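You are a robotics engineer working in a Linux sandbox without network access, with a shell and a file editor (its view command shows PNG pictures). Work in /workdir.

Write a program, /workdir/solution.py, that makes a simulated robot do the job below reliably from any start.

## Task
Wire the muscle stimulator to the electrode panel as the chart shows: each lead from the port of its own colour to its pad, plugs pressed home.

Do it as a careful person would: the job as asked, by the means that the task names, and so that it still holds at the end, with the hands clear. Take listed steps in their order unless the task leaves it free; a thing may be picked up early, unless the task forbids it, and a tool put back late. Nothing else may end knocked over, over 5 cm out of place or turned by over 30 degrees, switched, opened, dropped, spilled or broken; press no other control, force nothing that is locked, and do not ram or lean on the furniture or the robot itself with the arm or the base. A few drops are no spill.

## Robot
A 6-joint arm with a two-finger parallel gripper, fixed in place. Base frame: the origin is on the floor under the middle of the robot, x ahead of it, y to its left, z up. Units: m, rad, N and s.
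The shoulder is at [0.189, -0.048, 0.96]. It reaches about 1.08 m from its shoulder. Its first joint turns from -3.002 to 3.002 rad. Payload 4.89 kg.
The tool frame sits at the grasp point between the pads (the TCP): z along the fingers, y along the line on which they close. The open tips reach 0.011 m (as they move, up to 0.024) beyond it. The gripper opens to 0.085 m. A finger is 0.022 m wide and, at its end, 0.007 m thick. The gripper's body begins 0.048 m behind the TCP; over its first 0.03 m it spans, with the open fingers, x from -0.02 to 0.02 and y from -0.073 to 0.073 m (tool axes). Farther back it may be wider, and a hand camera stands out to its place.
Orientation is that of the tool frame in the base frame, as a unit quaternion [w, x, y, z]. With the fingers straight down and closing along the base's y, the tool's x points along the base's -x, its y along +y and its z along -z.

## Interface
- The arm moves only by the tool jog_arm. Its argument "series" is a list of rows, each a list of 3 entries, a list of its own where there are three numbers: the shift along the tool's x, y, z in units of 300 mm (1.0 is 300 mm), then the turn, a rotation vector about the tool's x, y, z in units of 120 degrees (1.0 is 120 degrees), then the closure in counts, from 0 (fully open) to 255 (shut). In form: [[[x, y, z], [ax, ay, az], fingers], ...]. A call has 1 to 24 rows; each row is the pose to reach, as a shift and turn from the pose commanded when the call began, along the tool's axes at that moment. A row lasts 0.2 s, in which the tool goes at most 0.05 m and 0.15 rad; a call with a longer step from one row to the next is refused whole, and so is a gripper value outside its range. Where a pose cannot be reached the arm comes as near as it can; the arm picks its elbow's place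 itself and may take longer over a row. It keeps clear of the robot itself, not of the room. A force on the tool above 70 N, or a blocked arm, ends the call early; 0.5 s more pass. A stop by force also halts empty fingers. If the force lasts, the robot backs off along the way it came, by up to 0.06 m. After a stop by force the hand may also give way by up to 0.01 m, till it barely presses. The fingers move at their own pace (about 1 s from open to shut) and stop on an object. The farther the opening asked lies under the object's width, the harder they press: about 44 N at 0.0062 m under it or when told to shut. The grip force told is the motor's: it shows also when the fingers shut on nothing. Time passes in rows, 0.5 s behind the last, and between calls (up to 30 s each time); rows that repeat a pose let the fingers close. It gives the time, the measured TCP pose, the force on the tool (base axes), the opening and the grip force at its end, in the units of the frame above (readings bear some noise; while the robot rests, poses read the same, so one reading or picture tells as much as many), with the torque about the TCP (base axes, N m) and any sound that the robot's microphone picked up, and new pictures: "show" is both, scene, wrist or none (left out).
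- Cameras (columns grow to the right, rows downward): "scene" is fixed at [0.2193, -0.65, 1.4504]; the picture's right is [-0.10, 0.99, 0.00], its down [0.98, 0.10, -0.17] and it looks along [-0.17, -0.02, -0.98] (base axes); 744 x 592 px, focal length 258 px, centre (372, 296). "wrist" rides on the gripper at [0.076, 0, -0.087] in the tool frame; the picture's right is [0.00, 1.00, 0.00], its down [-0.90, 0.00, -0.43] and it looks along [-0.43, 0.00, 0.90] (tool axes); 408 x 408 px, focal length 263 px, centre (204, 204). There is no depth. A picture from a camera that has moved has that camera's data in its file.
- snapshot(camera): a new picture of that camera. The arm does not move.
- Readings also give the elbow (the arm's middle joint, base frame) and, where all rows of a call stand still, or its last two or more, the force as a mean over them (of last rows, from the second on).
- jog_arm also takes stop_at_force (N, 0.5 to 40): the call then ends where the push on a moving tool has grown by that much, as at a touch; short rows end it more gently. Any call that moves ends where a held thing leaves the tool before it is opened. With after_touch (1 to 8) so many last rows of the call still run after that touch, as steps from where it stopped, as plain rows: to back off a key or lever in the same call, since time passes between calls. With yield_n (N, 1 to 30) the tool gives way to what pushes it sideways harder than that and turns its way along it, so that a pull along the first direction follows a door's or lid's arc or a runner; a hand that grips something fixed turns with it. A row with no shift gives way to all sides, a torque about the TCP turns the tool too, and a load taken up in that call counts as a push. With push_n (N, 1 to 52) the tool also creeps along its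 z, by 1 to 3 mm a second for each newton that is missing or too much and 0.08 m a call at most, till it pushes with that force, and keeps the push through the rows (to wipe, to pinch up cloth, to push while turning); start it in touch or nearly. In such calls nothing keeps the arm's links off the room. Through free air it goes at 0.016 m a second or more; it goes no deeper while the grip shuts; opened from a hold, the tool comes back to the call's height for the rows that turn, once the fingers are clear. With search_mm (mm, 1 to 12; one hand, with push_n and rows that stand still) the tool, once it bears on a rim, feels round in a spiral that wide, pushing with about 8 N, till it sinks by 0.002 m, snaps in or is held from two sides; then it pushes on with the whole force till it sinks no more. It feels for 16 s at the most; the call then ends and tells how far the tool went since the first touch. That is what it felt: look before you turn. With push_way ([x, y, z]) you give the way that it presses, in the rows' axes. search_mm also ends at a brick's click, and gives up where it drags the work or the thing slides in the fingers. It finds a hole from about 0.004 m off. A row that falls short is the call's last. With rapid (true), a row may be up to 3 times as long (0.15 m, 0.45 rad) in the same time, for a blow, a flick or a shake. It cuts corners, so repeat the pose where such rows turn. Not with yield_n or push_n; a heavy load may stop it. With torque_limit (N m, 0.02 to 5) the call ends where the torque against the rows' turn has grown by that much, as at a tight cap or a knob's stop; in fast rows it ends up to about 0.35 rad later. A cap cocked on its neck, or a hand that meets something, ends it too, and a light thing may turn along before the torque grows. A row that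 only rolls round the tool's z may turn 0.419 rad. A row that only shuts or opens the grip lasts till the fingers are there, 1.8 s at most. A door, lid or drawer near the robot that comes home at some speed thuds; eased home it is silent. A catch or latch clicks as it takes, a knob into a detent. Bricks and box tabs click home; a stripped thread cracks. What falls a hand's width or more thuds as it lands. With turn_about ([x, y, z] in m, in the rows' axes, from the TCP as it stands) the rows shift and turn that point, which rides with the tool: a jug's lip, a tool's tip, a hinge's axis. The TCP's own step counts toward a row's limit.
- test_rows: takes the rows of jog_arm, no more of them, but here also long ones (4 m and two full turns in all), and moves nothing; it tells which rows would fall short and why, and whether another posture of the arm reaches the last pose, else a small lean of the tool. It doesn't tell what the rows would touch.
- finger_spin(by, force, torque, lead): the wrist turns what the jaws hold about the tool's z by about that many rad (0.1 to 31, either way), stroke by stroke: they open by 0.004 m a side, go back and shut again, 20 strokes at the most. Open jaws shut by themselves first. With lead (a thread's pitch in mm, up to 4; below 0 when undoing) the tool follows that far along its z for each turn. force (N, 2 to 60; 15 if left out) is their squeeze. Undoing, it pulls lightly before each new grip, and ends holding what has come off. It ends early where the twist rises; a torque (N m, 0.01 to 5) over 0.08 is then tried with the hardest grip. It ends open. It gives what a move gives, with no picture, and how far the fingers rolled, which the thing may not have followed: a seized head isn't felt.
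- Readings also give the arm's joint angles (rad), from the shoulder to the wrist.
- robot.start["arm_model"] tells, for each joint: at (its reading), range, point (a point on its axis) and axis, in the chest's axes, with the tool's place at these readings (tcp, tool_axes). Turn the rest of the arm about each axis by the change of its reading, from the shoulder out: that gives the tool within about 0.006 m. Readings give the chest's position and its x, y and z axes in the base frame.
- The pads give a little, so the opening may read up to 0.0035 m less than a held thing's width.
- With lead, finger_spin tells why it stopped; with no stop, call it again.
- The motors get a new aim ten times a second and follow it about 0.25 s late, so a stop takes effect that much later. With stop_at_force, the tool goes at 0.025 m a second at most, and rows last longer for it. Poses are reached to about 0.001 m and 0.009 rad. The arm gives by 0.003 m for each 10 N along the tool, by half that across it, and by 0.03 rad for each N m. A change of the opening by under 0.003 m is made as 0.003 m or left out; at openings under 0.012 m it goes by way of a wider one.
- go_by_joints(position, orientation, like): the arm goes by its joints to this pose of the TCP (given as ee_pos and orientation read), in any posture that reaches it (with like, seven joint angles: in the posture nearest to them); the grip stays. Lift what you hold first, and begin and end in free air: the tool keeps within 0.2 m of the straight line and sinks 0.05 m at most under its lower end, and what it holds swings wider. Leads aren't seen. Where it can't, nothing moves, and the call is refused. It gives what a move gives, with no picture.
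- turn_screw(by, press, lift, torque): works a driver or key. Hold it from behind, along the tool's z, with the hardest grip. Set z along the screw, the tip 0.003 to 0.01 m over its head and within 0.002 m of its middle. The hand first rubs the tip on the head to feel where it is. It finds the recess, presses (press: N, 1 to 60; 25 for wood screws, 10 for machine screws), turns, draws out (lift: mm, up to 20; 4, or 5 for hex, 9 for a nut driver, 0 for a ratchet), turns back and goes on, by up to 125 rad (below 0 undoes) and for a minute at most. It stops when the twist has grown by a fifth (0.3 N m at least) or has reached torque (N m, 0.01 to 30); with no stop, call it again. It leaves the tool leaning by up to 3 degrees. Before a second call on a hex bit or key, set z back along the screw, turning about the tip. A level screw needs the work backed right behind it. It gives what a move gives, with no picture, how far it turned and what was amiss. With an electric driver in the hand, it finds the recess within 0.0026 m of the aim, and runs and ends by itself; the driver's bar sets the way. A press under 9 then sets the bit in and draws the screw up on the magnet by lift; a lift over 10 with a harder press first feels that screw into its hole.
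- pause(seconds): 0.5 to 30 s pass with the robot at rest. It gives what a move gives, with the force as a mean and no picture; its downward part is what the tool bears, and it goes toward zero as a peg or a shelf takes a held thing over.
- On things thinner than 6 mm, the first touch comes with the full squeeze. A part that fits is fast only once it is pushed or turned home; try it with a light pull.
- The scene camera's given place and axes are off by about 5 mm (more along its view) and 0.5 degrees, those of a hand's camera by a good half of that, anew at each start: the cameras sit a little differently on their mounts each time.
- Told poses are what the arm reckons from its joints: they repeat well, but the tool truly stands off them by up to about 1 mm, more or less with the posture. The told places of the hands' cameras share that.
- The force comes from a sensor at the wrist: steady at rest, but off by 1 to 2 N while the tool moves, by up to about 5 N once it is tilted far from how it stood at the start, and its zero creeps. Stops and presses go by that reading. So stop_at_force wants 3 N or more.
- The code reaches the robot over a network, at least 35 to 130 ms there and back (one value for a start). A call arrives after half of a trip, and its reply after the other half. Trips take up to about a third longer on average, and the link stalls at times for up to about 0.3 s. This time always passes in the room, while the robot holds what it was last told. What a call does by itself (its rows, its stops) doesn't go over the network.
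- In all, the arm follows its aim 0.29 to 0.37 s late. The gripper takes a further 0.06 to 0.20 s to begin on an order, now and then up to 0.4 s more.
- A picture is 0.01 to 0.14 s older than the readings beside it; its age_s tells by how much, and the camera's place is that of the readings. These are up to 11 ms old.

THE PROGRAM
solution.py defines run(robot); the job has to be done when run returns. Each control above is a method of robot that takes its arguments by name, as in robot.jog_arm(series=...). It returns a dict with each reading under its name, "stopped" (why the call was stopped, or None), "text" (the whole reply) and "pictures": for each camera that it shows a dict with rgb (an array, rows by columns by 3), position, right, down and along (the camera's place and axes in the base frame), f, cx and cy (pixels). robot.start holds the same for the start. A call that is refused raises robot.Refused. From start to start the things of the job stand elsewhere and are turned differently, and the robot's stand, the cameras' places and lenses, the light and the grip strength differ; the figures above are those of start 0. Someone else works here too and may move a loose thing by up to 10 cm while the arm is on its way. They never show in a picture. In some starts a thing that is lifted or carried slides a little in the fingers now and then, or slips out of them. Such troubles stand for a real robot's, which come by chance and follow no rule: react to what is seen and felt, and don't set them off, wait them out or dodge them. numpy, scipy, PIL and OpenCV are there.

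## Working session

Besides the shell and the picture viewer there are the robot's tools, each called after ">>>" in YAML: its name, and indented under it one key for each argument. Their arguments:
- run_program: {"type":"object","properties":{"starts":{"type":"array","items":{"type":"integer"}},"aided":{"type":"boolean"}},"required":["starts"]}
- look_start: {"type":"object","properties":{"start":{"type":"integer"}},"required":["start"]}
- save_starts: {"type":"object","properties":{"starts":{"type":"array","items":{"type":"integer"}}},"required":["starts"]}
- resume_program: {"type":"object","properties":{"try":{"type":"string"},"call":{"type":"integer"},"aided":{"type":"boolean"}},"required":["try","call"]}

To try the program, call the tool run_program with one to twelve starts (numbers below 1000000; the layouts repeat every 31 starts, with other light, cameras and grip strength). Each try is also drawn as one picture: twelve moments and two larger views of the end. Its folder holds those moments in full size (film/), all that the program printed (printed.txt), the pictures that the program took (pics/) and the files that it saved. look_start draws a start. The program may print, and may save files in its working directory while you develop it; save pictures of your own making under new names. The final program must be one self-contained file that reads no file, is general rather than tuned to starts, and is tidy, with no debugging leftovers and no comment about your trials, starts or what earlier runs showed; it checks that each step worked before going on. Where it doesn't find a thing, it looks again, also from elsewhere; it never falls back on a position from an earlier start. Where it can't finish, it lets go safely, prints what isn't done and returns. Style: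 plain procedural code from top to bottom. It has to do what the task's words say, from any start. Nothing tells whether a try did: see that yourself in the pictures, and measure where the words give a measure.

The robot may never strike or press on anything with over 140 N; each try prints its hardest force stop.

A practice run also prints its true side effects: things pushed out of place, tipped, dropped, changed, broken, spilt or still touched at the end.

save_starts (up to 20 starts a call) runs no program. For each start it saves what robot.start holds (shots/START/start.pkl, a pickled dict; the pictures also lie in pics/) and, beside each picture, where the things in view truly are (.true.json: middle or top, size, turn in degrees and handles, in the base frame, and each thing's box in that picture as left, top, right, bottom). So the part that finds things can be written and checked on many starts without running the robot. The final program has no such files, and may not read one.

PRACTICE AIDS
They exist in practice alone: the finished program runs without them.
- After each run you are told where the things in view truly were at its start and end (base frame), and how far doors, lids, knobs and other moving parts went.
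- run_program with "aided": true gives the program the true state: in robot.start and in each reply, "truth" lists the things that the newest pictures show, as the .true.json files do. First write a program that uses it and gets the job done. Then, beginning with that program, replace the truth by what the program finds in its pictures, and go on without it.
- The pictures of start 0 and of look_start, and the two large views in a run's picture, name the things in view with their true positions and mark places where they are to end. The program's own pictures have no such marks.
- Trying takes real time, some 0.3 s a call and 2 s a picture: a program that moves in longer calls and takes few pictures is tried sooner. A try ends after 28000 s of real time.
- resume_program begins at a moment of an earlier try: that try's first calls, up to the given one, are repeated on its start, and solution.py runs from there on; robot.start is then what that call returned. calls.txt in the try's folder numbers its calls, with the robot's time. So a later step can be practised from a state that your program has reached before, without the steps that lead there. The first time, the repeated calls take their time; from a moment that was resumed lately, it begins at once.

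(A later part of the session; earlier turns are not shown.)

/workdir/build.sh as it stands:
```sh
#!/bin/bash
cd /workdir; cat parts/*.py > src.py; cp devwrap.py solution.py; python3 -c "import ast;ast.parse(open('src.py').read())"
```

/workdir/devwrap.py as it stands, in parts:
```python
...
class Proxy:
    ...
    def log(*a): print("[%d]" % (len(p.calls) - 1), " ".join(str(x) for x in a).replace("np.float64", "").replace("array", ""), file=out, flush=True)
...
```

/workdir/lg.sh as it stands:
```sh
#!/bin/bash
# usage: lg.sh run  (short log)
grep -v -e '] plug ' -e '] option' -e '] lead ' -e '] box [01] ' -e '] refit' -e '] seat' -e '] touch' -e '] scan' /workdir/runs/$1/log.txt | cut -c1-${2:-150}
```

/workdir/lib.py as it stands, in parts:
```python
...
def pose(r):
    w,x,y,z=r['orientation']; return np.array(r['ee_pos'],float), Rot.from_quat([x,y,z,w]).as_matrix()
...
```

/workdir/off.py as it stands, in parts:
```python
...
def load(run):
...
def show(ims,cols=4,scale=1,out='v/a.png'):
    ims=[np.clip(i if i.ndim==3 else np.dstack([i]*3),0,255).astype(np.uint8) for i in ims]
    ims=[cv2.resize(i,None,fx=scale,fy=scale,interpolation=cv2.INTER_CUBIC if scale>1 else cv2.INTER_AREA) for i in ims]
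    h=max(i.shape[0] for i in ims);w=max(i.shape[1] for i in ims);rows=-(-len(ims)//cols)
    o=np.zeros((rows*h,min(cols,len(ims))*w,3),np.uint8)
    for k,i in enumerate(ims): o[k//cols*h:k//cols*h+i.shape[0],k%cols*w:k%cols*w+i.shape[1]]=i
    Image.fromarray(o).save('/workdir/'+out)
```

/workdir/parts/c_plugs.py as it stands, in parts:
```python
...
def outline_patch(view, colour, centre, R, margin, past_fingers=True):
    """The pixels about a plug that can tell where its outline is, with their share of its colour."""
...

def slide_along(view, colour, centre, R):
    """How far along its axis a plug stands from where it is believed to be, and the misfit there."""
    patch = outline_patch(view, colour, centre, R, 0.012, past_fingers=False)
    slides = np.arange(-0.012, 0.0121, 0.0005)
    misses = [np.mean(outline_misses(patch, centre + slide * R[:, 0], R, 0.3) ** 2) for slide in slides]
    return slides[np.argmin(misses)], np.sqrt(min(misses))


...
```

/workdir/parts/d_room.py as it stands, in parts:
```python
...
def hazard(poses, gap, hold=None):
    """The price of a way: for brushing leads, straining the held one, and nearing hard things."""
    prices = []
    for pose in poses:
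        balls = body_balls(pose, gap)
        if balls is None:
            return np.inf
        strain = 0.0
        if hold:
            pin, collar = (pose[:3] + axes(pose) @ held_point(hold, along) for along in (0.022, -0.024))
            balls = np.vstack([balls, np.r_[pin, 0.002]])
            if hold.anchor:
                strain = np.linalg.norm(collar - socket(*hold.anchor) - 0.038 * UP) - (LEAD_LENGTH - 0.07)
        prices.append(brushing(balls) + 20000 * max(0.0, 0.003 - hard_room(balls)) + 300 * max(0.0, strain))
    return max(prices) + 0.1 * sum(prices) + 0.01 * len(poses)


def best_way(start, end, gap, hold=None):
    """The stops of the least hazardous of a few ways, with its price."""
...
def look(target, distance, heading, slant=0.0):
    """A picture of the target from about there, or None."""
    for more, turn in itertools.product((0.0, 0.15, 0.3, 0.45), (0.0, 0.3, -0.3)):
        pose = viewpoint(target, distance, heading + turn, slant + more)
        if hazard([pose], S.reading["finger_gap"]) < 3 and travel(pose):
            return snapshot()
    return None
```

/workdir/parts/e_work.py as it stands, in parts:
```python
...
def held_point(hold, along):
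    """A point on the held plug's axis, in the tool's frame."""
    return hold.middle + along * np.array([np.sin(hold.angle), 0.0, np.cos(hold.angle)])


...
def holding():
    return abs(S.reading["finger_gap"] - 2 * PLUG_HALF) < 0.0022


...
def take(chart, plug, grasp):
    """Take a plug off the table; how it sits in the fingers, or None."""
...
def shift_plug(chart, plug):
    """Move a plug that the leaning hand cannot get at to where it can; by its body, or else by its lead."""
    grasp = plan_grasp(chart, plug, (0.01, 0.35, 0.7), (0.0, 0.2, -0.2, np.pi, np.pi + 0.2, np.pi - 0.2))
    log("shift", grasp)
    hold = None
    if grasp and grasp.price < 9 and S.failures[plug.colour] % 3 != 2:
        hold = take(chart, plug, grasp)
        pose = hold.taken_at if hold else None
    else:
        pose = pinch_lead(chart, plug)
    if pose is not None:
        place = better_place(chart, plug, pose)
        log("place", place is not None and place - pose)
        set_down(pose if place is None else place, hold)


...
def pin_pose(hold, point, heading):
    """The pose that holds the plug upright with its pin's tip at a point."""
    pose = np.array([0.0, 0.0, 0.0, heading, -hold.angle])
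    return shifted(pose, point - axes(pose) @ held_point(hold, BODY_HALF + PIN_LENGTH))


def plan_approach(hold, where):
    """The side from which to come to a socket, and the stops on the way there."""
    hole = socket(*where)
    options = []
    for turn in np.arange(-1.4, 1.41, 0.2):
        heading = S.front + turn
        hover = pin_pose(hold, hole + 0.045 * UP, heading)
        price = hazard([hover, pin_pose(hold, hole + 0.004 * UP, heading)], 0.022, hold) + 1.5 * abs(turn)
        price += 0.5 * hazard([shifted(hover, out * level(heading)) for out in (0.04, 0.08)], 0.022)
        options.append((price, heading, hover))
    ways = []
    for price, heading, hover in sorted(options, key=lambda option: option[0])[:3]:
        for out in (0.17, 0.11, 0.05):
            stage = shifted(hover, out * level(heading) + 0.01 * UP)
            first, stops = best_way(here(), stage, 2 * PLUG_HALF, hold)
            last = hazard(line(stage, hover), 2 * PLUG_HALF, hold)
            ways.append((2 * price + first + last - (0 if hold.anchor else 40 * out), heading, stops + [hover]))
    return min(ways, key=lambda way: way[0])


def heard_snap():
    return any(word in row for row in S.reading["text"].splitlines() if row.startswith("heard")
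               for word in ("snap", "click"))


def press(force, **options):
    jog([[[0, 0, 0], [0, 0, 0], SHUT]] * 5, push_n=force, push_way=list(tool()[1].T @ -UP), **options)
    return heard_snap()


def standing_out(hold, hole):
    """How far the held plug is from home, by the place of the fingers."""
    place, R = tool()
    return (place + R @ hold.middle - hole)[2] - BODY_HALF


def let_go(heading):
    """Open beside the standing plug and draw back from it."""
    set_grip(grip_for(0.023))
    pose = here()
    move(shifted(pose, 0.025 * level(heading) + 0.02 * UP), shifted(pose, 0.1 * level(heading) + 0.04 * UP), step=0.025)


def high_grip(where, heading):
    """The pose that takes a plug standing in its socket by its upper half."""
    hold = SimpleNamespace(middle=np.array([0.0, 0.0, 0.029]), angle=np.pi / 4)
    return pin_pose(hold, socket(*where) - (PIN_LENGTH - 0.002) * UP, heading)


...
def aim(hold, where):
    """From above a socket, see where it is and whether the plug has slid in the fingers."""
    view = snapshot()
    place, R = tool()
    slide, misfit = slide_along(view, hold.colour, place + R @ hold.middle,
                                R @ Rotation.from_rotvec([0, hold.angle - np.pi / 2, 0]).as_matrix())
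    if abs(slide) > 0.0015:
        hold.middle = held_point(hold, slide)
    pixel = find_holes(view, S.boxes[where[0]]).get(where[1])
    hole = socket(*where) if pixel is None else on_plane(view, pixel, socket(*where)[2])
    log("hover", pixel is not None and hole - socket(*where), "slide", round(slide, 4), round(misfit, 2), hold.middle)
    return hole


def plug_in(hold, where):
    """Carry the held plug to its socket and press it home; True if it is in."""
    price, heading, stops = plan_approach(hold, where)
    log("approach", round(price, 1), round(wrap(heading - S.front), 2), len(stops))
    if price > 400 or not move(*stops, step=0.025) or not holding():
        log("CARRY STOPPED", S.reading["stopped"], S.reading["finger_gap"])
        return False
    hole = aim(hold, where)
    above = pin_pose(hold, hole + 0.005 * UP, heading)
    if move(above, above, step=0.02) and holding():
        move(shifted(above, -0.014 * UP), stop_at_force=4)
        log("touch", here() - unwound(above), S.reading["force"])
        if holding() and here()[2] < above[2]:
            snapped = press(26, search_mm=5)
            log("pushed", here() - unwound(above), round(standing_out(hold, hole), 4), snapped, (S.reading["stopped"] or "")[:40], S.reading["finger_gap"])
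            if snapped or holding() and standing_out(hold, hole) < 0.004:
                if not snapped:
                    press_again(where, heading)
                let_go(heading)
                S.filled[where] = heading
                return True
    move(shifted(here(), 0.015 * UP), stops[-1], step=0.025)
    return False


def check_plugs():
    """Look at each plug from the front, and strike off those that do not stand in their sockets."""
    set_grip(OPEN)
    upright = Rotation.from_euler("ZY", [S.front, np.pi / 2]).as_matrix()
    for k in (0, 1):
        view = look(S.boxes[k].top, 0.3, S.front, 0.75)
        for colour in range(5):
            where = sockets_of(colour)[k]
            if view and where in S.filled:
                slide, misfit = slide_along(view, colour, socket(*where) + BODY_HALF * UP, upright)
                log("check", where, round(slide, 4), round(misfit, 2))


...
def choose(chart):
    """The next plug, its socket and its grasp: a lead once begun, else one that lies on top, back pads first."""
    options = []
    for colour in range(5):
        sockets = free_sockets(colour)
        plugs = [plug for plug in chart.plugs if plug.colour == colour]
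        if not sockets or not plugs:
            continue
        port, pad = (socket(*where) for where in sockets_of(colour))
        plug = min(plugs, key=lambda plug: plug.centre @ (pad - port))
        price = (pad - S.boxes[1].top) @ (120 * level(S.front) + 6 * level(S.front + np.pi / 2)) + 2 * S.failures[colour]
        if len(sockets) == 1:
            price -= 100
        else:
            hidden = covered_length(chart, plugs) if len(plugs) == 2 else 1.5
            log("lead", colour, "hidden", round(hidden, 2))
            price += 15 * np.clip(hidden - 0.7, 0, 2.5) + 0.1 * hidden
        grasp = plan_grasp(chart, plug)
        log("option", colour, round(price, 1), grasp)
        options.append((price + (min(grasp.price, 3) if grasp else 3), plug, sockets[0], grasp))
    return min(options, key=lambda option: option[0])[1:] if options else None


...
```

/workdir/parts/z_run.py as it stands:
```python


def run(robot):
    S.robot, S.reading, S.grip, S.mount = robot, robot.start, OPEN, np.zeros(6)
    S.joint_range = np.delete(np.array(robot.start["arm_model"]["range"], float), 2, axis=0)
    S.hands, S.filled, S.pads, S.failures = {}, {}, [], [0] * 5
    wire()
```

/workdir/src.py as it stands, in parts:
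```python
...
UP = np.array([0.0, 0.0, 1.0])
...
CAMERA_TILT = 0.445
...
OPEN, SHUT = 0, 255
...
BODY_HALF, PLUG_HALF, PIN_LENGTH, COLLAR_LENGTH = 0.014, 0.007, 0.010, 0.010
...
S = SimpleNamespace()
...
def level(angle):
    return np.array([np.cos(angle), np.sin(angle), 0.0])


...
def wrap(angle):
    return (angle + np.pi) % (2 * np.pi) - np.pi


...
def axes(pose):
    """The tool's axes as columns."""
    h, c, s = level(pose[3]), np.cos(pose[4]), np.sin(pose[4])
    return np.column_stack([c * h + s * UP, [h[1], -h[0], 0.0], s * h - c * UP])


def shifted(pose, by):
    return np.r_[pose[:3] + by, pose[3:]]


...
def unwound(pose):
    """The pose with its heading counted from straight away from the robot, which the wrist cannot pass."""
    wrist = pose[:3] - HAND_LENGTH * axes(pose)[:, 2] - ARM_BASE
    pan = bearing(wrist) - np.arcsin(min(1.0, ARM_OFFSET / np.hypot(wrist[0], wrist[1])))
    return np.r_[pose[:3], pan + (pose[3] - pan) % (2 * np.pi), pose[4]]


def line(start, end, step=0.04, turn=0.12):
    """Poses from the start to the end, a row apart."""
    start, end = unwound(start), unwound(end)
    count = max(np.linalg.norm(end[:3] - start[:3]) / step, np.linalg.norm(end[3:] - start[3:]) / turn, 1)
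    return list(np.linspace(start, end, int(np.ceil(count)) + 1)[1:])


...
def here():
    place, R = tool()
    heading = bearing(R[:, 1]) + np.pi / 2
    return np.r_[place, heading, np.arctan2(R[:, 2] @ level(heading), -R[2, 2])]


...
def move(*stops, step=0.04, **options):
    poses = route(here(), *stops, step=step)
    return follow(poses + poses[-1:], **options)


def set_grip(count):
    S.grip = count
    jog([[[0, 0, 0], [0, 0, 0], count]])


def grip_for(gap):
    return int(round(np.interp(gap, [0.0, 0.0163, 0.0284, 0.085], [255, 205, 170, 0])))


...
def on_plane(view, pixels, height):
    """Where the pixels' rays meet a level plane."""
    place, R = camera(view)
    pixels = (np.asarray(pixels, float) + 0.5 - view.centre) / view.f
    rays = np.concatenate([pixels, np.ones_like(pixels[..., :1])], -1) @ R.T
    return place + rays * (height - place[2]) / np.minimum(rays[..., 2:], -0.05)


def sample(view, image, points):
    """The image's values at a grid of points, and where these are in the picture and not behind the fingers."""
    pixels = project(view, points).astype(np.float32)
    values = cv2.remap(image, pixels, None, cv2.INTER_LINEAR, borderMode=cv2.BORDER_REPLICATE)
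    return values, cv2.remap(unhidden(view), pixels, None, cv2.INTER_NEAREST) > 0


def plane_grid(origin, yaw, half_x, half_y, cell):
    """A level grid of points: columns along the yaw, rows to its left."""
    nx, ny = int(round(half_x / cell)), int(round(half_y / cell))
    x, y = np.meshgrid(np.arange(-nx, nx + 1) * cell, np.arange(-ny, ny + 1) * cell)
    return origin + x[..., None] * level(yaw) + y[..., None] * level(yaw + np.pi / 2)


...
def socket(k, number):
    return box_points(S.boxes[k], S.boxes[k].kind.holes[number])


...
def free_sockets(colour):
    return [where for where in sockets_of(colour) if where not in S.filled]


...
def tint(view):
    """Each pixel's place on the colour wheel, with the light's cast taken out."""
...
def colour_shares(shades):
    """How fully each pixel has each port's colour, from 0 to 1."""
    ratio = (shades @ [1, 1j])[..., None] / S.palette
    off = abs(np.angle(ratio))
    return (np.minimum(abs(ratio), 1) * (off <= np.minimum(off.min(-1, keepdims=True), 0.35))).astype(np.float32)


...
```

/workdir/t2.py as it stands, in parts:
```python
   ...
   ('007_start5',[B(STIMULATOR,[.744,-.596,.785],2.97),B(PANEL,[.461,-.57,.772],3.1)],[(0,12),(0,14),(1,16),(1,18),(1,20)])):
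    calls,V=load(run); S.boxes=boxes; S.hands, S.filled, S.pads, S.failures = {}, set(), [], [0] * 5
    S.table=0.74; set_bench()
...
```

>>> run_program:
  starts: [0,24]
  aided: true

```text
start 0: the program ran to its end; ended at 609 s after 332 calls; force stops 0; side effects: none; picture: runs/010_start0/film.png
truly, at the start (base frame, m): blue lead middle [0.328, -0.389, 0.743]; blue plug middle [0.359, -0.169, 0.747], turned -127.0 degrees; blue plug middle [0.275, -0.608, 0.747], turned -154.0 degrees; yellow lead middle [0.349, -0.573, 0.743]; yellow plug middle [0.282, -0.351, 0.747], turned -90.0 degrees; yellow plug middle [0.403, -0.798, 0.747], turned -19.0 degrees; green lead middle [0.318, -0.471, 0.745]; green plug middle [0.31, -0.241, 0.747], turned -51.0 degrees; green plug middle [0.341, -0.701, 0.747], turned -57.0 degrees; orange lead middle [0.394, -0.477, 0.743]; orange plug middle [0.393, -0.245, 0.747], turned -108.0 degrees; orange plug middle [0.395, -0.708, 0.747], turned -93.0 degrees; red lead middle [0.435, -0.485, 0.743]; red plug middle [0.435, -0.253, 0.747], turned -98.0 degrees; red plug middle [0.435, -0.717, 0.747], turned -106.0 degrees
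truly, at the end (base frame, m): blue lead middle [0.523, -0.57, 0.841]; blue plug middle [0.535, -0.398, 0.804], turned 2.0 degrees; blue plug middle [0.502, -0.722, 0.786], turned -179.0 degrees; yellow lead middle [0.537, -0.478, 0.819]; yellow plug middle [0.53, -0.354, 0.802], turned -1.0 degrees; yellow plug middle [0.579, -0.565, 0.786], turned -156.0 degrees; green lead middle [0.535, -0.426, 0.802]; green plug middle [0.522, -0.266, 0.799], turned 1.0 degrees; green plug middle [0.517, -0.559, 0.787], turned 171.0 degrees; orange lead middle [0.603, -0.587, 0.859]; orange plug middle [0.54, -0.441, 0.799], turned 0.0 degrees; orange plug middle [0.564, -0.728, 0.786], turned -179.0 degrees; red lead middle [0.55, -0.479, 0.809]; red plug middle [0.526, -0.31, 0.799], turned 0.0 degrees; red plug middle [0.541, -0.643, 0.786], turned -179.0 degrees; back electrode panel middle [0.541, -0.638, 0.756], turned -96.0 degrees
truly, parts that move: green mailer left inner wall turns from 90 (shut) to 0 (open) degrees: 0 at the start, 0 to 0 on the way, 0 at the end
chart: port 1 to pad D, port 2 to pad C, port 3 to pad A, port 4 to pad E, port 5 to pad B

start 24: the program ran to its end; ended at 530 s after 292 calls; force stops 0; side effects: none; picture: runs/010_start24/film.png
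truly, at the start (base frame, m): blue lead middle [0.57, -0.294, 0.743]; blue plug middle [0.802, -0.287, 0.747], turned -156.0 degrees; blue plug middle [0.339, -0.3, 0.747], turned 160.0 degrees; yellow lead middle [0.663, -0.269, 0.743]; yellow plug middle [0.895, -0.271, 0.747], turned 160.0 degrees; yellow plug middle [0.432, -0.267, 0.747], turned 178.0 degrees; green lead middle [0.719, -0.333, 0.743]; green plug middle [0.949, -0.309, 0.747], turned -30.0 degrees; green plug middle [0.488, -0.338, 0.747], turned 10.0 degrees; orange lead middle [0.617, -0.378, 0.743]; orange plug middle [0.848, -0.393, 0.747], turned 156.0 degrees; orange plug middle [0.386, -0.362, 0.747], turned 174.0 degrees; red lead middle [0.67, -0.422, 0.743]; red plug middle [0.901, -0.432, 0.747], turned 169.0 degrees; red plug middle [0.438, -0.412, 0.747], turned 161.0 degrees
truly, at the end (base frame, m): blue lead middle [0.583, -0.55, 0.86]; blue plug middle [0.749, -0.5, 0.799], turned -87.0 degrees; blue plug middle [0.429, -0.526, 0.786], turned 93.0 degrees; yellow lead middle [0.667, -0.547, 0.807]; yellow plug middle [0.793, -0.503, 0.799], turned -87.0 degrees; yellow plug middle [0.6, -0.564, 0.787], turned 16.0 degrees; green lead middle [0.724, -0.509, 0.825]; green plug middle [0.881, -0.51, 0.799], turned -88.0 degrees; green plug middle [0.592, -0.503, 0.786], turned 92.0 degrees; orange lead middle [0.58, -0.599, 0.835]; orange plug middle [0.705, -0.496, 0.799], turned -88.0 degrees; orange plug middle [0.438, -0.588, 0.786], turned 94.0 degrees; red lead middle [0.668, -0.519, 0.842]; red plug middle [0.837, -0.506, 0.799], turned -99.0 degrees; red plug middle [0.515, -0.545, 0.786], turned 92.0 degrees; back electrode panel middle [0.52, -0.545, 0.756], turned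 -172.0 degrees
truly, parts that move: green mailer left inner wall turns from 90 (shut) to 0 (open) degrees: 0 at the start, 0 to 0 on the way, 0 at the end
chart: port 1 to pad D, port 2 to pad C, port 3 to pad A, port 4 to pad E, port 5 to pad B
```

```bash
cd /workdir; ./lg.sh 010_start0 | tail -62; ./lg.sh 010_start24 | grep -v -e '] gap' | tail -65
```

```text
[92] hover [0.0012 0.0004 0.    ] slide 0.0 0.12 [-0.0034 -0.      0.0242]
[95] pushed [-0.0017 -0.0005 -0.0163  0.0082 -0.059 ] -0.0001 True stopped in row 5: it sank and bears agai 0.0136
[102] CHOICE 1 (1, 2) (0.785, (0.027), 0.0, 0.0022, (0.0))
[111] gap 0.0136 43.3 [1.0, -1.3, -0.7]
[112] approach 0.3 0.0 2
[115] hover [0.0005 0.0001 0.    ] slide 0.001 0.18 [-0.0039 -0.      0.0239]
[118] pushed [-0.0027  0.0002 -0.0158  0.0037 -0.096 ] 0.0011 True stopped in row 5: it sank and bears agai 0.0136
[129] CHOICE 0 (0, 0) (0.785, (0.027), 0.0, 0.0022, (0.0))
[138] gap 0.0136 43.7 [-1.1, -1.0, 1.6]
[139] approach -5.7 0.0 2
[142] hover [0.0011 0.0003 0.    ] slide 0.0005 0.15 [-0.0037  0.      0.0244]
[145] pushed [-0.0023 -0.0005 -0.0157  0.008  -0.0815] 0.001 True stopped in row 5: it sank and bears agai 0.0136
[152] CHOICE 0 (1, 3) (0.785, (0.027), 0.0, 0.0052, (1.6))
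[161] gap 0.0163 43.7 [0.9, -1.0, -2.1]
[163] FAILED
[172] CHOICE 0 (1, 3) (0.785, (0.027), 0.0, 0.0052, (1.5))
[181] gap 0.0143 43.6 [1.7, -2.8, 0.6]
[182] approach 0.2 0.0 2
[184] hover [0.0011 0.0004 0.    ] slide 0.0 0.13 [-0.0065  0.      0.0273]
[187] pushed [-0.0026  0.0004 -0.017  -0.0011 -0.1141] 0.0008 True stopped in row 5: it sank and bears agai 0.0139
[198] CHOICE 2 (0, 2) (0.785, (0.027), 0.0, 0.0022, (0.0))
[207] gap 0.0136 43.7 [-1.0, -1.4, 0.1]
[208] approach 8.7 0.0 2
[211] hover [0.0005 0.0002 0.    ] slide 0.0015 0.13 [-0.0024  0.      0.0256]
[214] pushed [-0.005  -0.     -0.016  -0.0046 -0.1655] 0.0024 False stopped in row 5: it sank and bears agai 0.0136
[217] AGAIN 0.0136
[218] again False [-0.0006  0.0002 -0.001   0.0012 -0.0246]
[225] CHOICE 2 (1, 0) (0.785, (0.027), 0.0, 0.0022, (0.5))
[234] gap 0.0136 43.3 [1.0, -1.7, -1.0]
[235] approach 39.4 0.4 2
[238] hover [0.0006 0.     0.    ] slide 0.0005 0.11 [-0.0033 -0.      0.0245]
[241] pushed [-0.0019 -0.0012 -0.0146  0.0184 -0.036 ] 0.0011 True stopped in row 5: it sank and bears agai 0.0136
[252] CHOICE 3 (0, 3) (0.785, (0.027), 0.0, 0.0022, (0.0))
[261] gap 0.0136 43.5 [-0.7, -1.2, 1.0]
[262] approach 4.5 0.0 2
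[265] hover [0.0007 0.0004 0.    ] slide 0.001 0.17 [-0.0039 -0.      0.0244]
[268] pushed [-0.004  -0.0008 -0.0126  0.0088 -0.0974] 0.0044 False stopped in row 5: it sank and bears agai 0.0136
[269] FAILED
[283] CHOICE 3 (0, 3) (0.785, (0.027), 0.0, 0.0022, (0.0))
[292] gap 0.0139 44.2 [-0.4, -2.1, 1.0]
[293] approach 4.8 0.0 2
[296] hover False slide 0.0005 0.15 [-0.0037  0.      0.0246]
[299] pushed [-0.0023 -0.001  -0.0139  0.0399 -0.1143] 0.0035 False stopped in row 5: it sank and bears agai 0.0136
[302] AGAIN 0.0136
[303] again False [ 0.0002 -0.0006 -0.002   0.0062 -0.022 ]
[310] CHOICE 3 (1, 4) (0.785, (0.027), 0.0, 0.0022, (0.0))
[319] gap 0.0136 44.2 [0.1, -2.3, -1.9]
[320] approach 0.2 0.0 2
[322] hover [0.0003 0.0005 0.    ] slide 0.001 0.14 [-0.0039 -0.      0.0245]
[325] pushed [-0.0017 -0.0006 -0.0151  0.018  -0.0741] 0.0014 True stopped in row 5: it sank and bears agai 0.0136
[330] check (0, 0) 0.007 0.29
[330] check (0, 1) 0.0075 0.31
[330] check (0, 2) 0.006 0.29
[330] check (0, 3) -0.0045 0.27
[330] check (0, 4) 0.0015 0.29
[332] check (1, 3) 0.0005 0.24
[332] check (1, 2) 0.0 0.12
[332] check (1, 0) -0.0035 0.15
[332] check (1, 4) -0.001 0.15
[332] check (1, 1) -0.001 0.16
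[332] FILLED 10
[332] real time 604 cpu 45
[16] mount [-0.0035 -0.0014  0.0003  0.0026 -0.0016 -0.0009] 0.7396603565070476 0.10123859906181855
[18] PRINT chart: port 1 to pad D, port 2 to pad C, port 3 to pad A, port 4 to pad E, port 5 to pad B
[27] CHOICE 4 (0, 4) (0.785, (0.027), 0.0, 0.0022, (0.0))
[37] approach -6.5 0.0 2
[40] hover [-0.      0.0004  0.    ] slide 0.0015 0.16 [-0.003   0.      0.0247]
[43] pushed [ 0.0008  0.0019 -0.0171 -0.0194 -0.0646] -0.0008 True stopped in row 5: it sank and bears agai 0.0135
[50] CHOICE 4 (1, 1) (0.785, (0.027), 0.0, 0.0022, (0.0))
[60] approach 0.2 0.0 2
[62] hover [0.0002 0.0002 0.    ] slide 0.0005 0.13 [-0.0037 -0.      0.025 ]
[65] pushed [ 0.0002  0.0015 -0.0171  0.004  -0.0894] -0.0002 True stopped in row 5: it sank and bears agai 0.0135
[76] CHOICE 2 (0, 2) (0.785, (0.027), 0.0, 0.0022, (0.0))
[86] approach -6.5 0.0 2
[89] hover [-0.0002  0.0005  0.    ] slide 0.001 0.16 [-0.0038 -0.      0.0241]
[92] pushed [ 0.0006  0.0017 -0.0157 -0.0124 -0.0785] 0.0009 True stopped in row 5: it sank and bears agai 0.0135
[99] CHOICE 2 (1, 0) (0.785, (0.027), 0.0, 0.0052, (1.5))
[109] approach 5.5 0.2 2
[111] hover [-0.0001  0.001   0.    ] slide 0.0005 0.2 [-0.0055 -0.      0.0263]
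[114] pushed [-0.0004  0.0029 -0.0161 -0.0015 -0.0609] 0.0003 True stopped in row 5: it sank and bears agai 0.0135
[125] CHOICE 1 (0, 1) (0.61, (0.026), -0.18, 0.0022, (7.3))
[125] shift namespace(lean=0.35, gap=(0.021), skew=0.0, lift=0.0022, price=(7.551323370028102))
[135] place [-0.0025  0.0399 -0.0006  0.      0.    ]
[148] CHOICE 1 (0, 1) (0.785, (0.027), 0.0, 0.0022, (0.0))
[158] approach -5.1 -0.2 2
[161] hover [-0.0001  0.0005  0.    ] slide 0.001 0.15 [-0.0038 -0.      0.0243]
[164] pushed [ 0.0013  0.0029 -0.0166 -0.0119 -0.1048] 0.0006 True stopped in row 5: it sank and bears agai 0.0135
[171] CHOICE 1 (1, 2) (0.785, (0.027), 0.0, 0.0022, (0.0))
[181] approach 0.3 0.0 2
[184] hover [-0.0002  0.0005  0.    ] slide 0.0 0.11 [-0.0045  0.      0.0247]
[187] pushed [ 0.0011  0.0008 -0.0173 -0.0152 -0.0728] -0.0008 True stopped in row 5: it sank and bears agai 0.0135
[198] CHOICE 3 (0, 3) (0.785, (0.027), 0.0, 0.0022, (0.0))
[208] approach -4.0 0.0 2
[211] hover [-0.0002  0.0005  0.    ] slide 0.001 0.18 [-0.0034 -0.      0.024 ]
[214] pushed [ 0.0013  0.0018 -0.0159 -0.0165 -0.0811] 0.0007 True stopped in row 5: it sank and bears agai 0.0135
[221] CHOICE 3 (1, 4) (0.785, (0.027), 0.0, 0.0022, (0.0))
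[231] approach 0.2 0.0 2
[233] hover [-0.0002  0.0004  0.    ] slide 0.0 0.17 [-0.0043  0.      0.0248]
[236] pushed [ 0.0008  0.0004 -0.0168 -0.0134 -0.0649] -0.0004 True stopped in row 5: it sank and bears agai 0.0135
[247] CHOICE 0 (0, 0) (0.785, (0.027), 0.0, 0.0022, (0.0))
[257] approach -5.1 0.0 2
[260] hover [-0.0003  0.0012  0.    ] slide 0.0015 0.16 [-0.0027  0.      0.025 ]
[263] pushed [ 0.0012  0.0009 -0.0169 -0.018  -0.0696] -0.0005 True stopped in row 5: it sank and bears agai 0.0135
[270] CHOICE 0 (1, 3) (0.7, (0.027), 0.0, 0.0022, (1.0))
[280] approach 0.2 0.0 2
[282] hover [-0.0001  0.0005  0.    ] slide 0.0005 0.16 [-0.0031 -0.      0.0242]
[285] pushed [ 0.0007  0.0014 -0.0169 -0.0161 -0.0829] -0.0001 True stopped in row 5: it sank and bears agai 0.0135
[290] check (0, 0) 0.0065 0.25
[290] check (0, 1) 0.0065 0.27
[290] check (0, 2) 0.0075 0.3
[290] check (0, 3) 0.0095 0.32
[290] check (0, 4) 0.006 0.32
[292] check (1, 3) 0.0 0.17
[292] check (1, 2) 0.0005 0.09
[292] check (1, 0) -0.001 0.22
[292] check (1, 4) -0.001 0.15
[292] check (1, 1) -0.001 0.1
[292] FILLED 10
[292] real time 469 cpu 46
```

```bash
cd /workdir && cat > sh.py <<'E'
from off import *
import sys
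calls,V=load(sys.argv[1]); cols=int(sys.argv[2]); sc=float(sys.argv[3])
ims=[]
for a in sys.argv[4:]:
    i=min(V,key=lambda k:abs(k-int(a))); im=np.clip(255*(V[i].rgb/255)**0.7,0,255).astype(np.uint8).copy(); cv2.putText(im,str(i),(4,14),0,.5,(255,255,255),1); ims.append(im)
show(ims,cols,sc)
E
python3 sh.py 010_start0 3 1.25 211 265 296 330 332 246; python3 - <<'E'
import pickle
c=pickle.load(open('/workdir/runs/010_start0/calls.pkl','rb'))
for i in (213,214,216,217,218,268,299,303): print(i,c[i][2]['force'],c[i][2]['moment'],c[i][2]['clock'],c[i][2]['ee_pos'],[ (t['centre'],t.get('tilt')) for t in c[i][2].get('truth',[]) if 'yellow plug' in t['name']])
E
```

```text
213 [0.8, 1.8, 3.9] [-0.17, 0.34, -0.23] 379.1 [0.5125, -0.3536, 0.8231] [([0.533, -0.354, 0.807], 5), ([0.407, -0.703, 0.747], 90)]
214 [0.8, 1.9, 4.6] [-0.2, 0.25, -0.36] 387.9 [0.5074, -0.3533, 0.8136] [([0.53, -0.354, 0.802], 3), ([0.407, -0.703, 0.747], 90)]
216 [0.8, 1.4, 1.8] [-0.18, 0.3, -0.24] 390.6 [0.5116, -0.3531, 0.8212] [([0.53, -0.354, 0.802], 3), ([0.407, -0.703, 0.747], 90)]
217 [1.2, 1.1, 1.6] [-0.17, 0.28, -0.25] 392.2 [0.5117, -0.3532, 0.8213] [([0.53, -0.354, 0.802], 4), ([0.407, -0.703, 0.747], 90)]
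218 [0.7, 5.8, 31.9] [-0.13, -0.17, -0.3] 394.0 [0.5106, -0.3533, 0.8196] [([0.529, -0.354, 0.801], 5), ([0.407, -0.703, 0.747], 90)]
268 [1.2, 2.7, 5.0] [-0.16, 0.35, -0.26] 485.6 [0.513, -0.3977, 0.815] [([0.53, -0.354, 0.802], 3), ([0.579, -0.565, 0.786], 2)]
299 [1.1, 2.6, 5.1] [-0.3, 0.48, -0.37] 551.3 [0.5141, -0.3983, 0.8141] [([0.53, -0.354, 0.802], 3), ([0.579, -0.565, 0.786], 2)]
303 [1.9, 4.6, 31.9] [0.01, -0.15, -0.09] 557.5 [0.516, -0.3979, 0.8186] [([0.53, -0.354, 0.802], 3), ([0.579, -0.565, 0.786], 2)]
```

View /workdir/v/a.png

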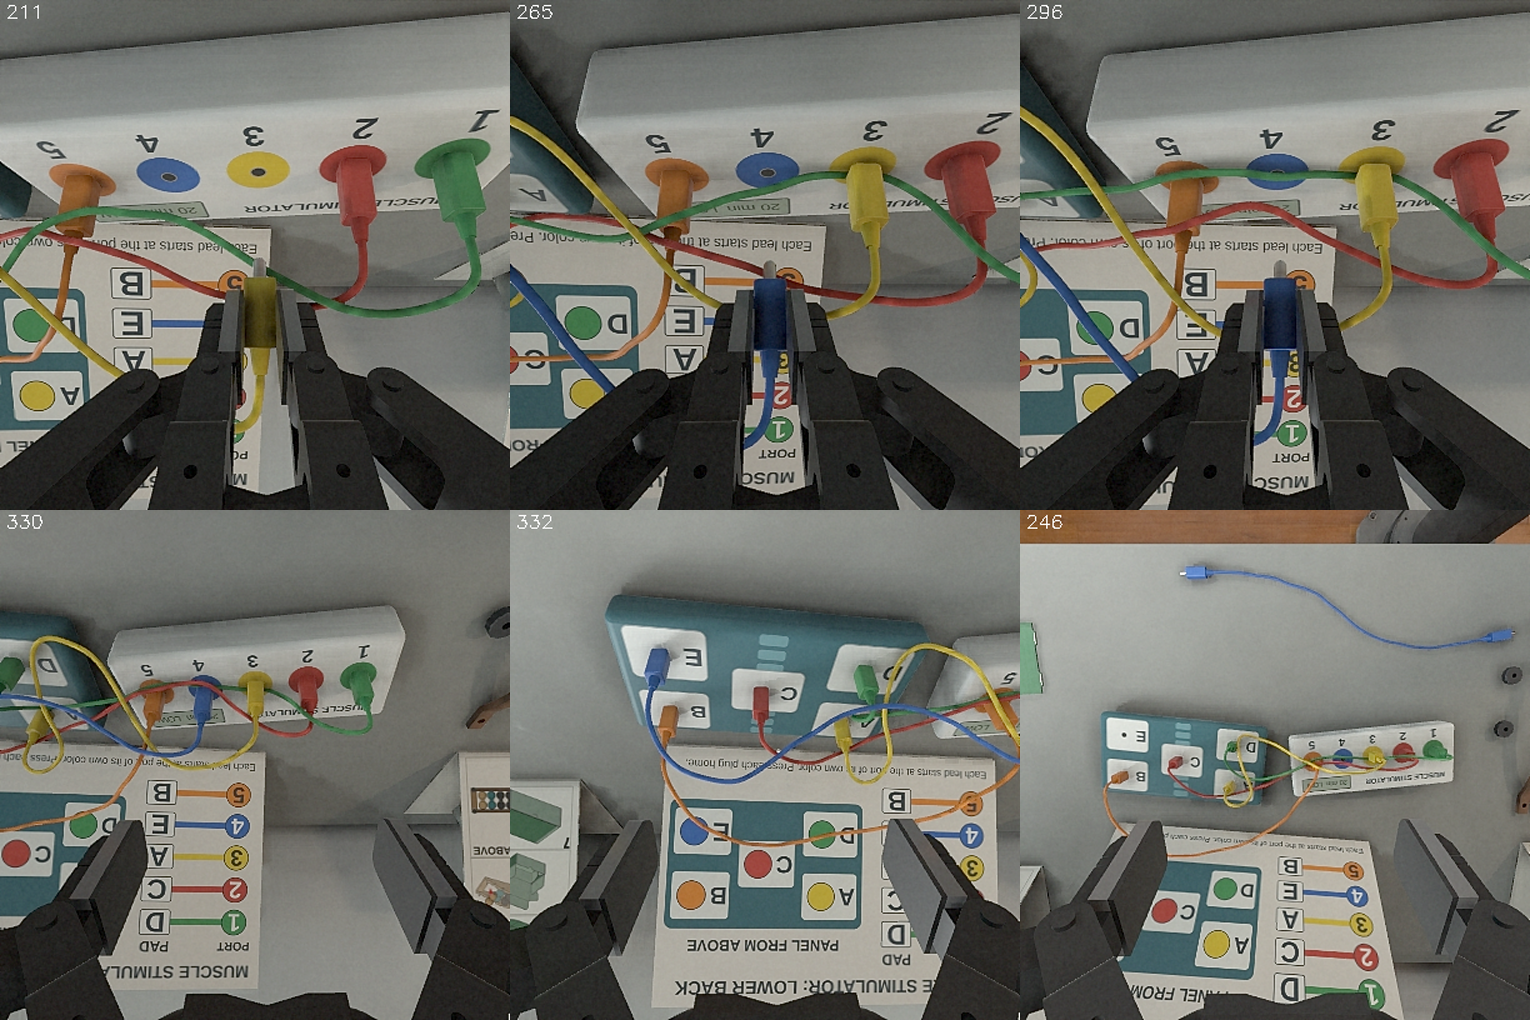

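```bash
cd /workdir && python3 - <<'E'
p='parts/e_work.py'; s=open(p).read()
a=s.index("def plan_approach"); b=s.index("def heard_snap")
s=s[:a]+'''def overhanging(where, colour):
    """Points, seen from straight above, at which other leads hang about a socket."""
    wired = [other for other in range(5) if other != colour and len(free_sockets(other)) < 2]
    view = look(socket(*where), 0.3, S.front, CAMERA_TILT - 0.22 - 0.225) if wired else None
    if view is None:
        return np.zeros((0, 3))
    grid = plane_grid(socket(*where) + 0.035 * UP, 0.0, 0.12, 0.12, 0.001)
    shades, seen = sample(view, tint(view), grid)
    return grid[seen & (colour_shares(shades)[..., wired].sum(-1) > 0.5)]


def clear_run_up(cables, hole, heading, least):
    """How far before a socket the plug must come down, so as to push hanging leads aside and not trap them."""
    ahead, aside = (cables - hole) @ level(heading), (cables - hole) @ level(heading + np.pi / 2)
    for run_up in np.arange(least, 0.12, 0.005):
        if (np.maximum(abs(ahead - run_up - 0.002), abs(aside)) < 0.013 + 0.08 * run_up).sum() < 4:
            break
    return run_up


def plan_approach(hold, where, cables, least):
    """The side from which to come to a socket, the run-up, and the stops on the way to above its beginning."""
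    hole = socket(*where)
    options = []
    for turn in np.arange(-1.4, 1.41, 0.2):
        heading = S.front + turn
        run_up = clear_run_up(cables, hole, heading, least)
        above = pin_pose(hold, hole + 0.006 * UP, heading)
        hover = shifted(above, run_up * level(heading) + 0.04 * UP)
        price = hazard([hover, *line(shifted(above, run_up * level(heading)), above, 0.012)], 0.022, hold)
        price += 0.5 * hazard([shifted(hover, out * level(heading)) for out in (0.04, 0.08)], 0.022)
        options.append((price + 3 * abs(turn) + 40 * run_up, heading, run_up, hover))
    ways = []
    for price, heading, run_up, hover in sorted(options, key=lambda option: option[0])[:3]:
        for out in (0.17, 0.11, 0.05):
            stage = shifted(hover, max(0.0, out - run_up) * level(heading) + 0.01 * UP)
            first, stops = best_way(here(), stage, 2 * PLUG_HALF, hold)
            last = hazard(line(stage, hover), 2 * PLUG_HALF, hold)
            ways.append((2 * price + first + last - (0 if hold.anchor else 40 * out), heading, run_up, stops + [hover]))
    return min(ways, key=lambda way: way[0])


'''.replace(", CAMERA_TILT - 0.22 - 0.225","")+s[b:]
a=s.index("def high_grip"); b=s.index("def aim")
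s=s[:a]+'''def grip_afresh(hold, hole, heading):
    """Take a new grip, higher up, on a plug that stands part way in its socket."""
    hold.middle, hold.angle = np.array([-0.003, 0.0, 0.027]), np.pi / 4
    set_grip(grip_for(0.025))
    move(pin_pose(hold, hole - (PIN_LENGTH - 0.003) * UP, heading), stop_at_force=8)
    set_grip(SHUT)
    log("AFRESH", S.reading["finger_gap"])
    return holding()


'''+s[b:]
a=s.index("def plug_in"); b=s.index("def check_plugs")
s=s[:a]+'''def set_pin(hold, hole, heading, run_up, sweep):
    """Bring the pin in low over the run-up, sweep a little past the hole, and touch down on it."""
    above = pin_pose(hold, hole + 0.004 * UP, heading)
    if not move(shifted(above, run_up * level(heading) + 0.002 * UP), step=0.02):
        return False
    if run_up:
        move(shifted(above, -sweep * level(heading)), stop_at_force=10)
        log("swept", here() - unwound(above), S.reading["force"], S.reading["stopped"])
    if (here() - above)[:3] @ level(heading) > 0.004 or not move(above, above, step=0.02) or not holding():
        return False
    move(shifted(above, -0.013 * UP), stop_at_force=4)
    log("touch", here() - unwound(above), S.reading["force"])
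    return holding() and here()[2] < above[2]


def plug_in(hold, where, cables):
    """Carry the held plug to its socket and press it home; True if it has snapped in."""
    for least, sweep in ((0.0, 0.008), (0.035, 0.02), (0.06, 0.028)):
        price, heading, run_up, stops = plan_approach(hold, where, cables, least)
        log("approach", round(price, 1), "turn", round(wrap(heading - S.front), 2), "run-up", round(run_up, 3), len(stops))
        if price > 400 or not move(*stops, step=0.025) or not holding():
            log("CARRY STOPPED", S.reading["stopped"], S.reading["finger_gap"])
            return False
        hole = aim(hold, where)
        snapped = sunk = False
        if set_pin(hold, hole, heading, run_up, sweep):
            snapped = press(26, search_mm=5)
            sunk = holding() and standing_out(hold, hole) < 0.006
            log("pushed", round(standing_out(hold, hole), 4), snapped, round(here()[4] + hold.angle, 2), (S.reading["stopped"] or "")[:40], S.reading["finger_gap"])
        if snapped or sunk and grip_afresh(hold, hole, heading) and press(33):
            let_go(heading)
            return True
        move(shifted(here(), 0.016 * UP), shifted(here(), 0.04 * UP + 0.03 * level(heading)), step=0.015)
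        if not sunk or not holding():
            break
    return False


'''+s[b:]
s=s.replace('''            hold = take(chart, plug, grasp)
            if hold and plug_in(hold, where):
''','''            cables = overhanging(where, plug.colour)
            hold = take(chart, plug, grasp)
            if hold and plug_in(hold, where, cables):
                S.filled.add(where)
''')
s=s.replace('''        price = (pad - S.boxes[1].top) @ (120 * level(S.front) + 6 * level(S.front + np.pi / 2)) + 2 * S.failures[colour]
''','''        price = 120 * (pad - S.boxes[1].top) @ level(S.front) - 2 * colour + 2 * S.failures[colour]
''')
s=s.replace('''    hole = socket(*where) if pixel is None else on_plane(view, pixel, socket(*where)[2])
    log("hover", pixel is not None and hole - socket(*where), "slide", round(slide, 4), round(misfit, 2), hold.middle)
    return hole''','''    hole = socket(*where) if pixel is None else on_plane(view, pixel, socket(*where)[2])
    log("hover", pixel is not None and hole - socket(*where), "slide", round(slide, 4), round(misfit, 2), hold.middle)
    return hole if np.linalg.norm(hole - socket(*where)) > 0.003 else socket(*where)''')
s=s.replace('''                slide, misfit = slide_along(view, colour, socket(*where) + BODY_HALF * UP, upright)
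''','''                centre = socket(*where) + BODY_HALF * UP
                _, pixels, share = outline_patch(view, colour, centre, upright, 0.008)
                off_disc = np.linalg.norm(on_plane(view, pixels, socket(*where)[2]) - socket(*where), axis=1) > 0.017
                slide, misfit = slide_along((view, pixels[off_disc], share[off_disc]), centre, upright)
''')
s=s.replace('''    slide, misfit = slide_along(view, hold.colour, place + R @ hold.middle,
                                R @ Rotation.from_rotvec([0, hold.angle - np.pi / 2, 0]).as_matrix())
''','''    posed = place + R @ hold.middle, R @ Rotation.from_rotvec([0, hold.angle - np.pi / 2, 0]).as_matrix()
    slide, misfit = slide_along(outline_patch(view, hold.colour, *posed, 0.012, past_fingers=False), *posed)
''')
open(p,'w').write(s)
p='parts/c_plugs.py'; s=open(p).read()
s=s.replace("def slide_along(view, colour, centre, R):","def slide_along(patch, centre, R):").replace("    patch = outline_patch(view, colour, centre, R, 0.012, past_fingers=False)\n","")
open(p,'w').write(s)
p='parts/d_room.py'; s=open(p).read()
s=s.replace('''            pin, collar = (pose[:3] + axes(pose) @ held_point(hold, along) for along in (0.022, -0.024))
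            balls = np.vstack([balls, np.r_[pin, 0.002]])
''','''            pin, body, collar = (pose[:3] + axes(pose) @ held_point(hold, along) for along in (0.022, 0.006, -0.024))
            balls = np.vstack([balls, np.r_[pin, 0.002], np.r_[body, 0.009]])
''')
open(p,'w').write(s)
p='parts/z_run.py'; s=open(p).read()
s=s.replace("{}, {}, []","{}, set(), []")
open(p,'w').write(s)
E
./build.sh; grep -n "S.filled" parts/e_work.py
cat > res.py <<'E'
import sys,glob,pickle,re,numpy as np
for d in sorted(glob.glob('/workdir/runs/%s_*'%sys.argv[1]),key=lambda d:int(d.split('start')[-1])):
    L=open(d+'/log.txt').read().splitlines()
    print(d.split('/')[-1], L[-1], '| run-ups', ' '.join(m.group(1) for l in L for m in [re.search(r'run-up (\S+)',l)] if m))
    for l in L:
        if re.search(r'FAILED|STOPPED|GONE|BLOCKED|AFRESH|MOVED|NO CHOICE|shift|pinch|place|Error|FILLED [0-9]$|PRINT (?!chart)|pushed \S+ False|STRUCK|travel',l): print('   ',l[:150])
        m=re.search(r'check \S+ \S+ (\S+) (\S+)',l)
        if m and (abs(float(m.group(1)))>0.0021 or float(m.group(2))>0.25): print('   ',l)
E
```

```text
112:    anchors = [where for where in sockets_of(colour) if where in S.filled]
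203:    anchors = [socket(*where) for where in sockets_of(plug.colour) if where in S.filled]
384:            if view and where in S.filled:
425:        if len(S.filled) == 10 or max(S.failures) > 3:
440:                S.filled.add(where)
448:    log("FILLED", len(S.filled))
```

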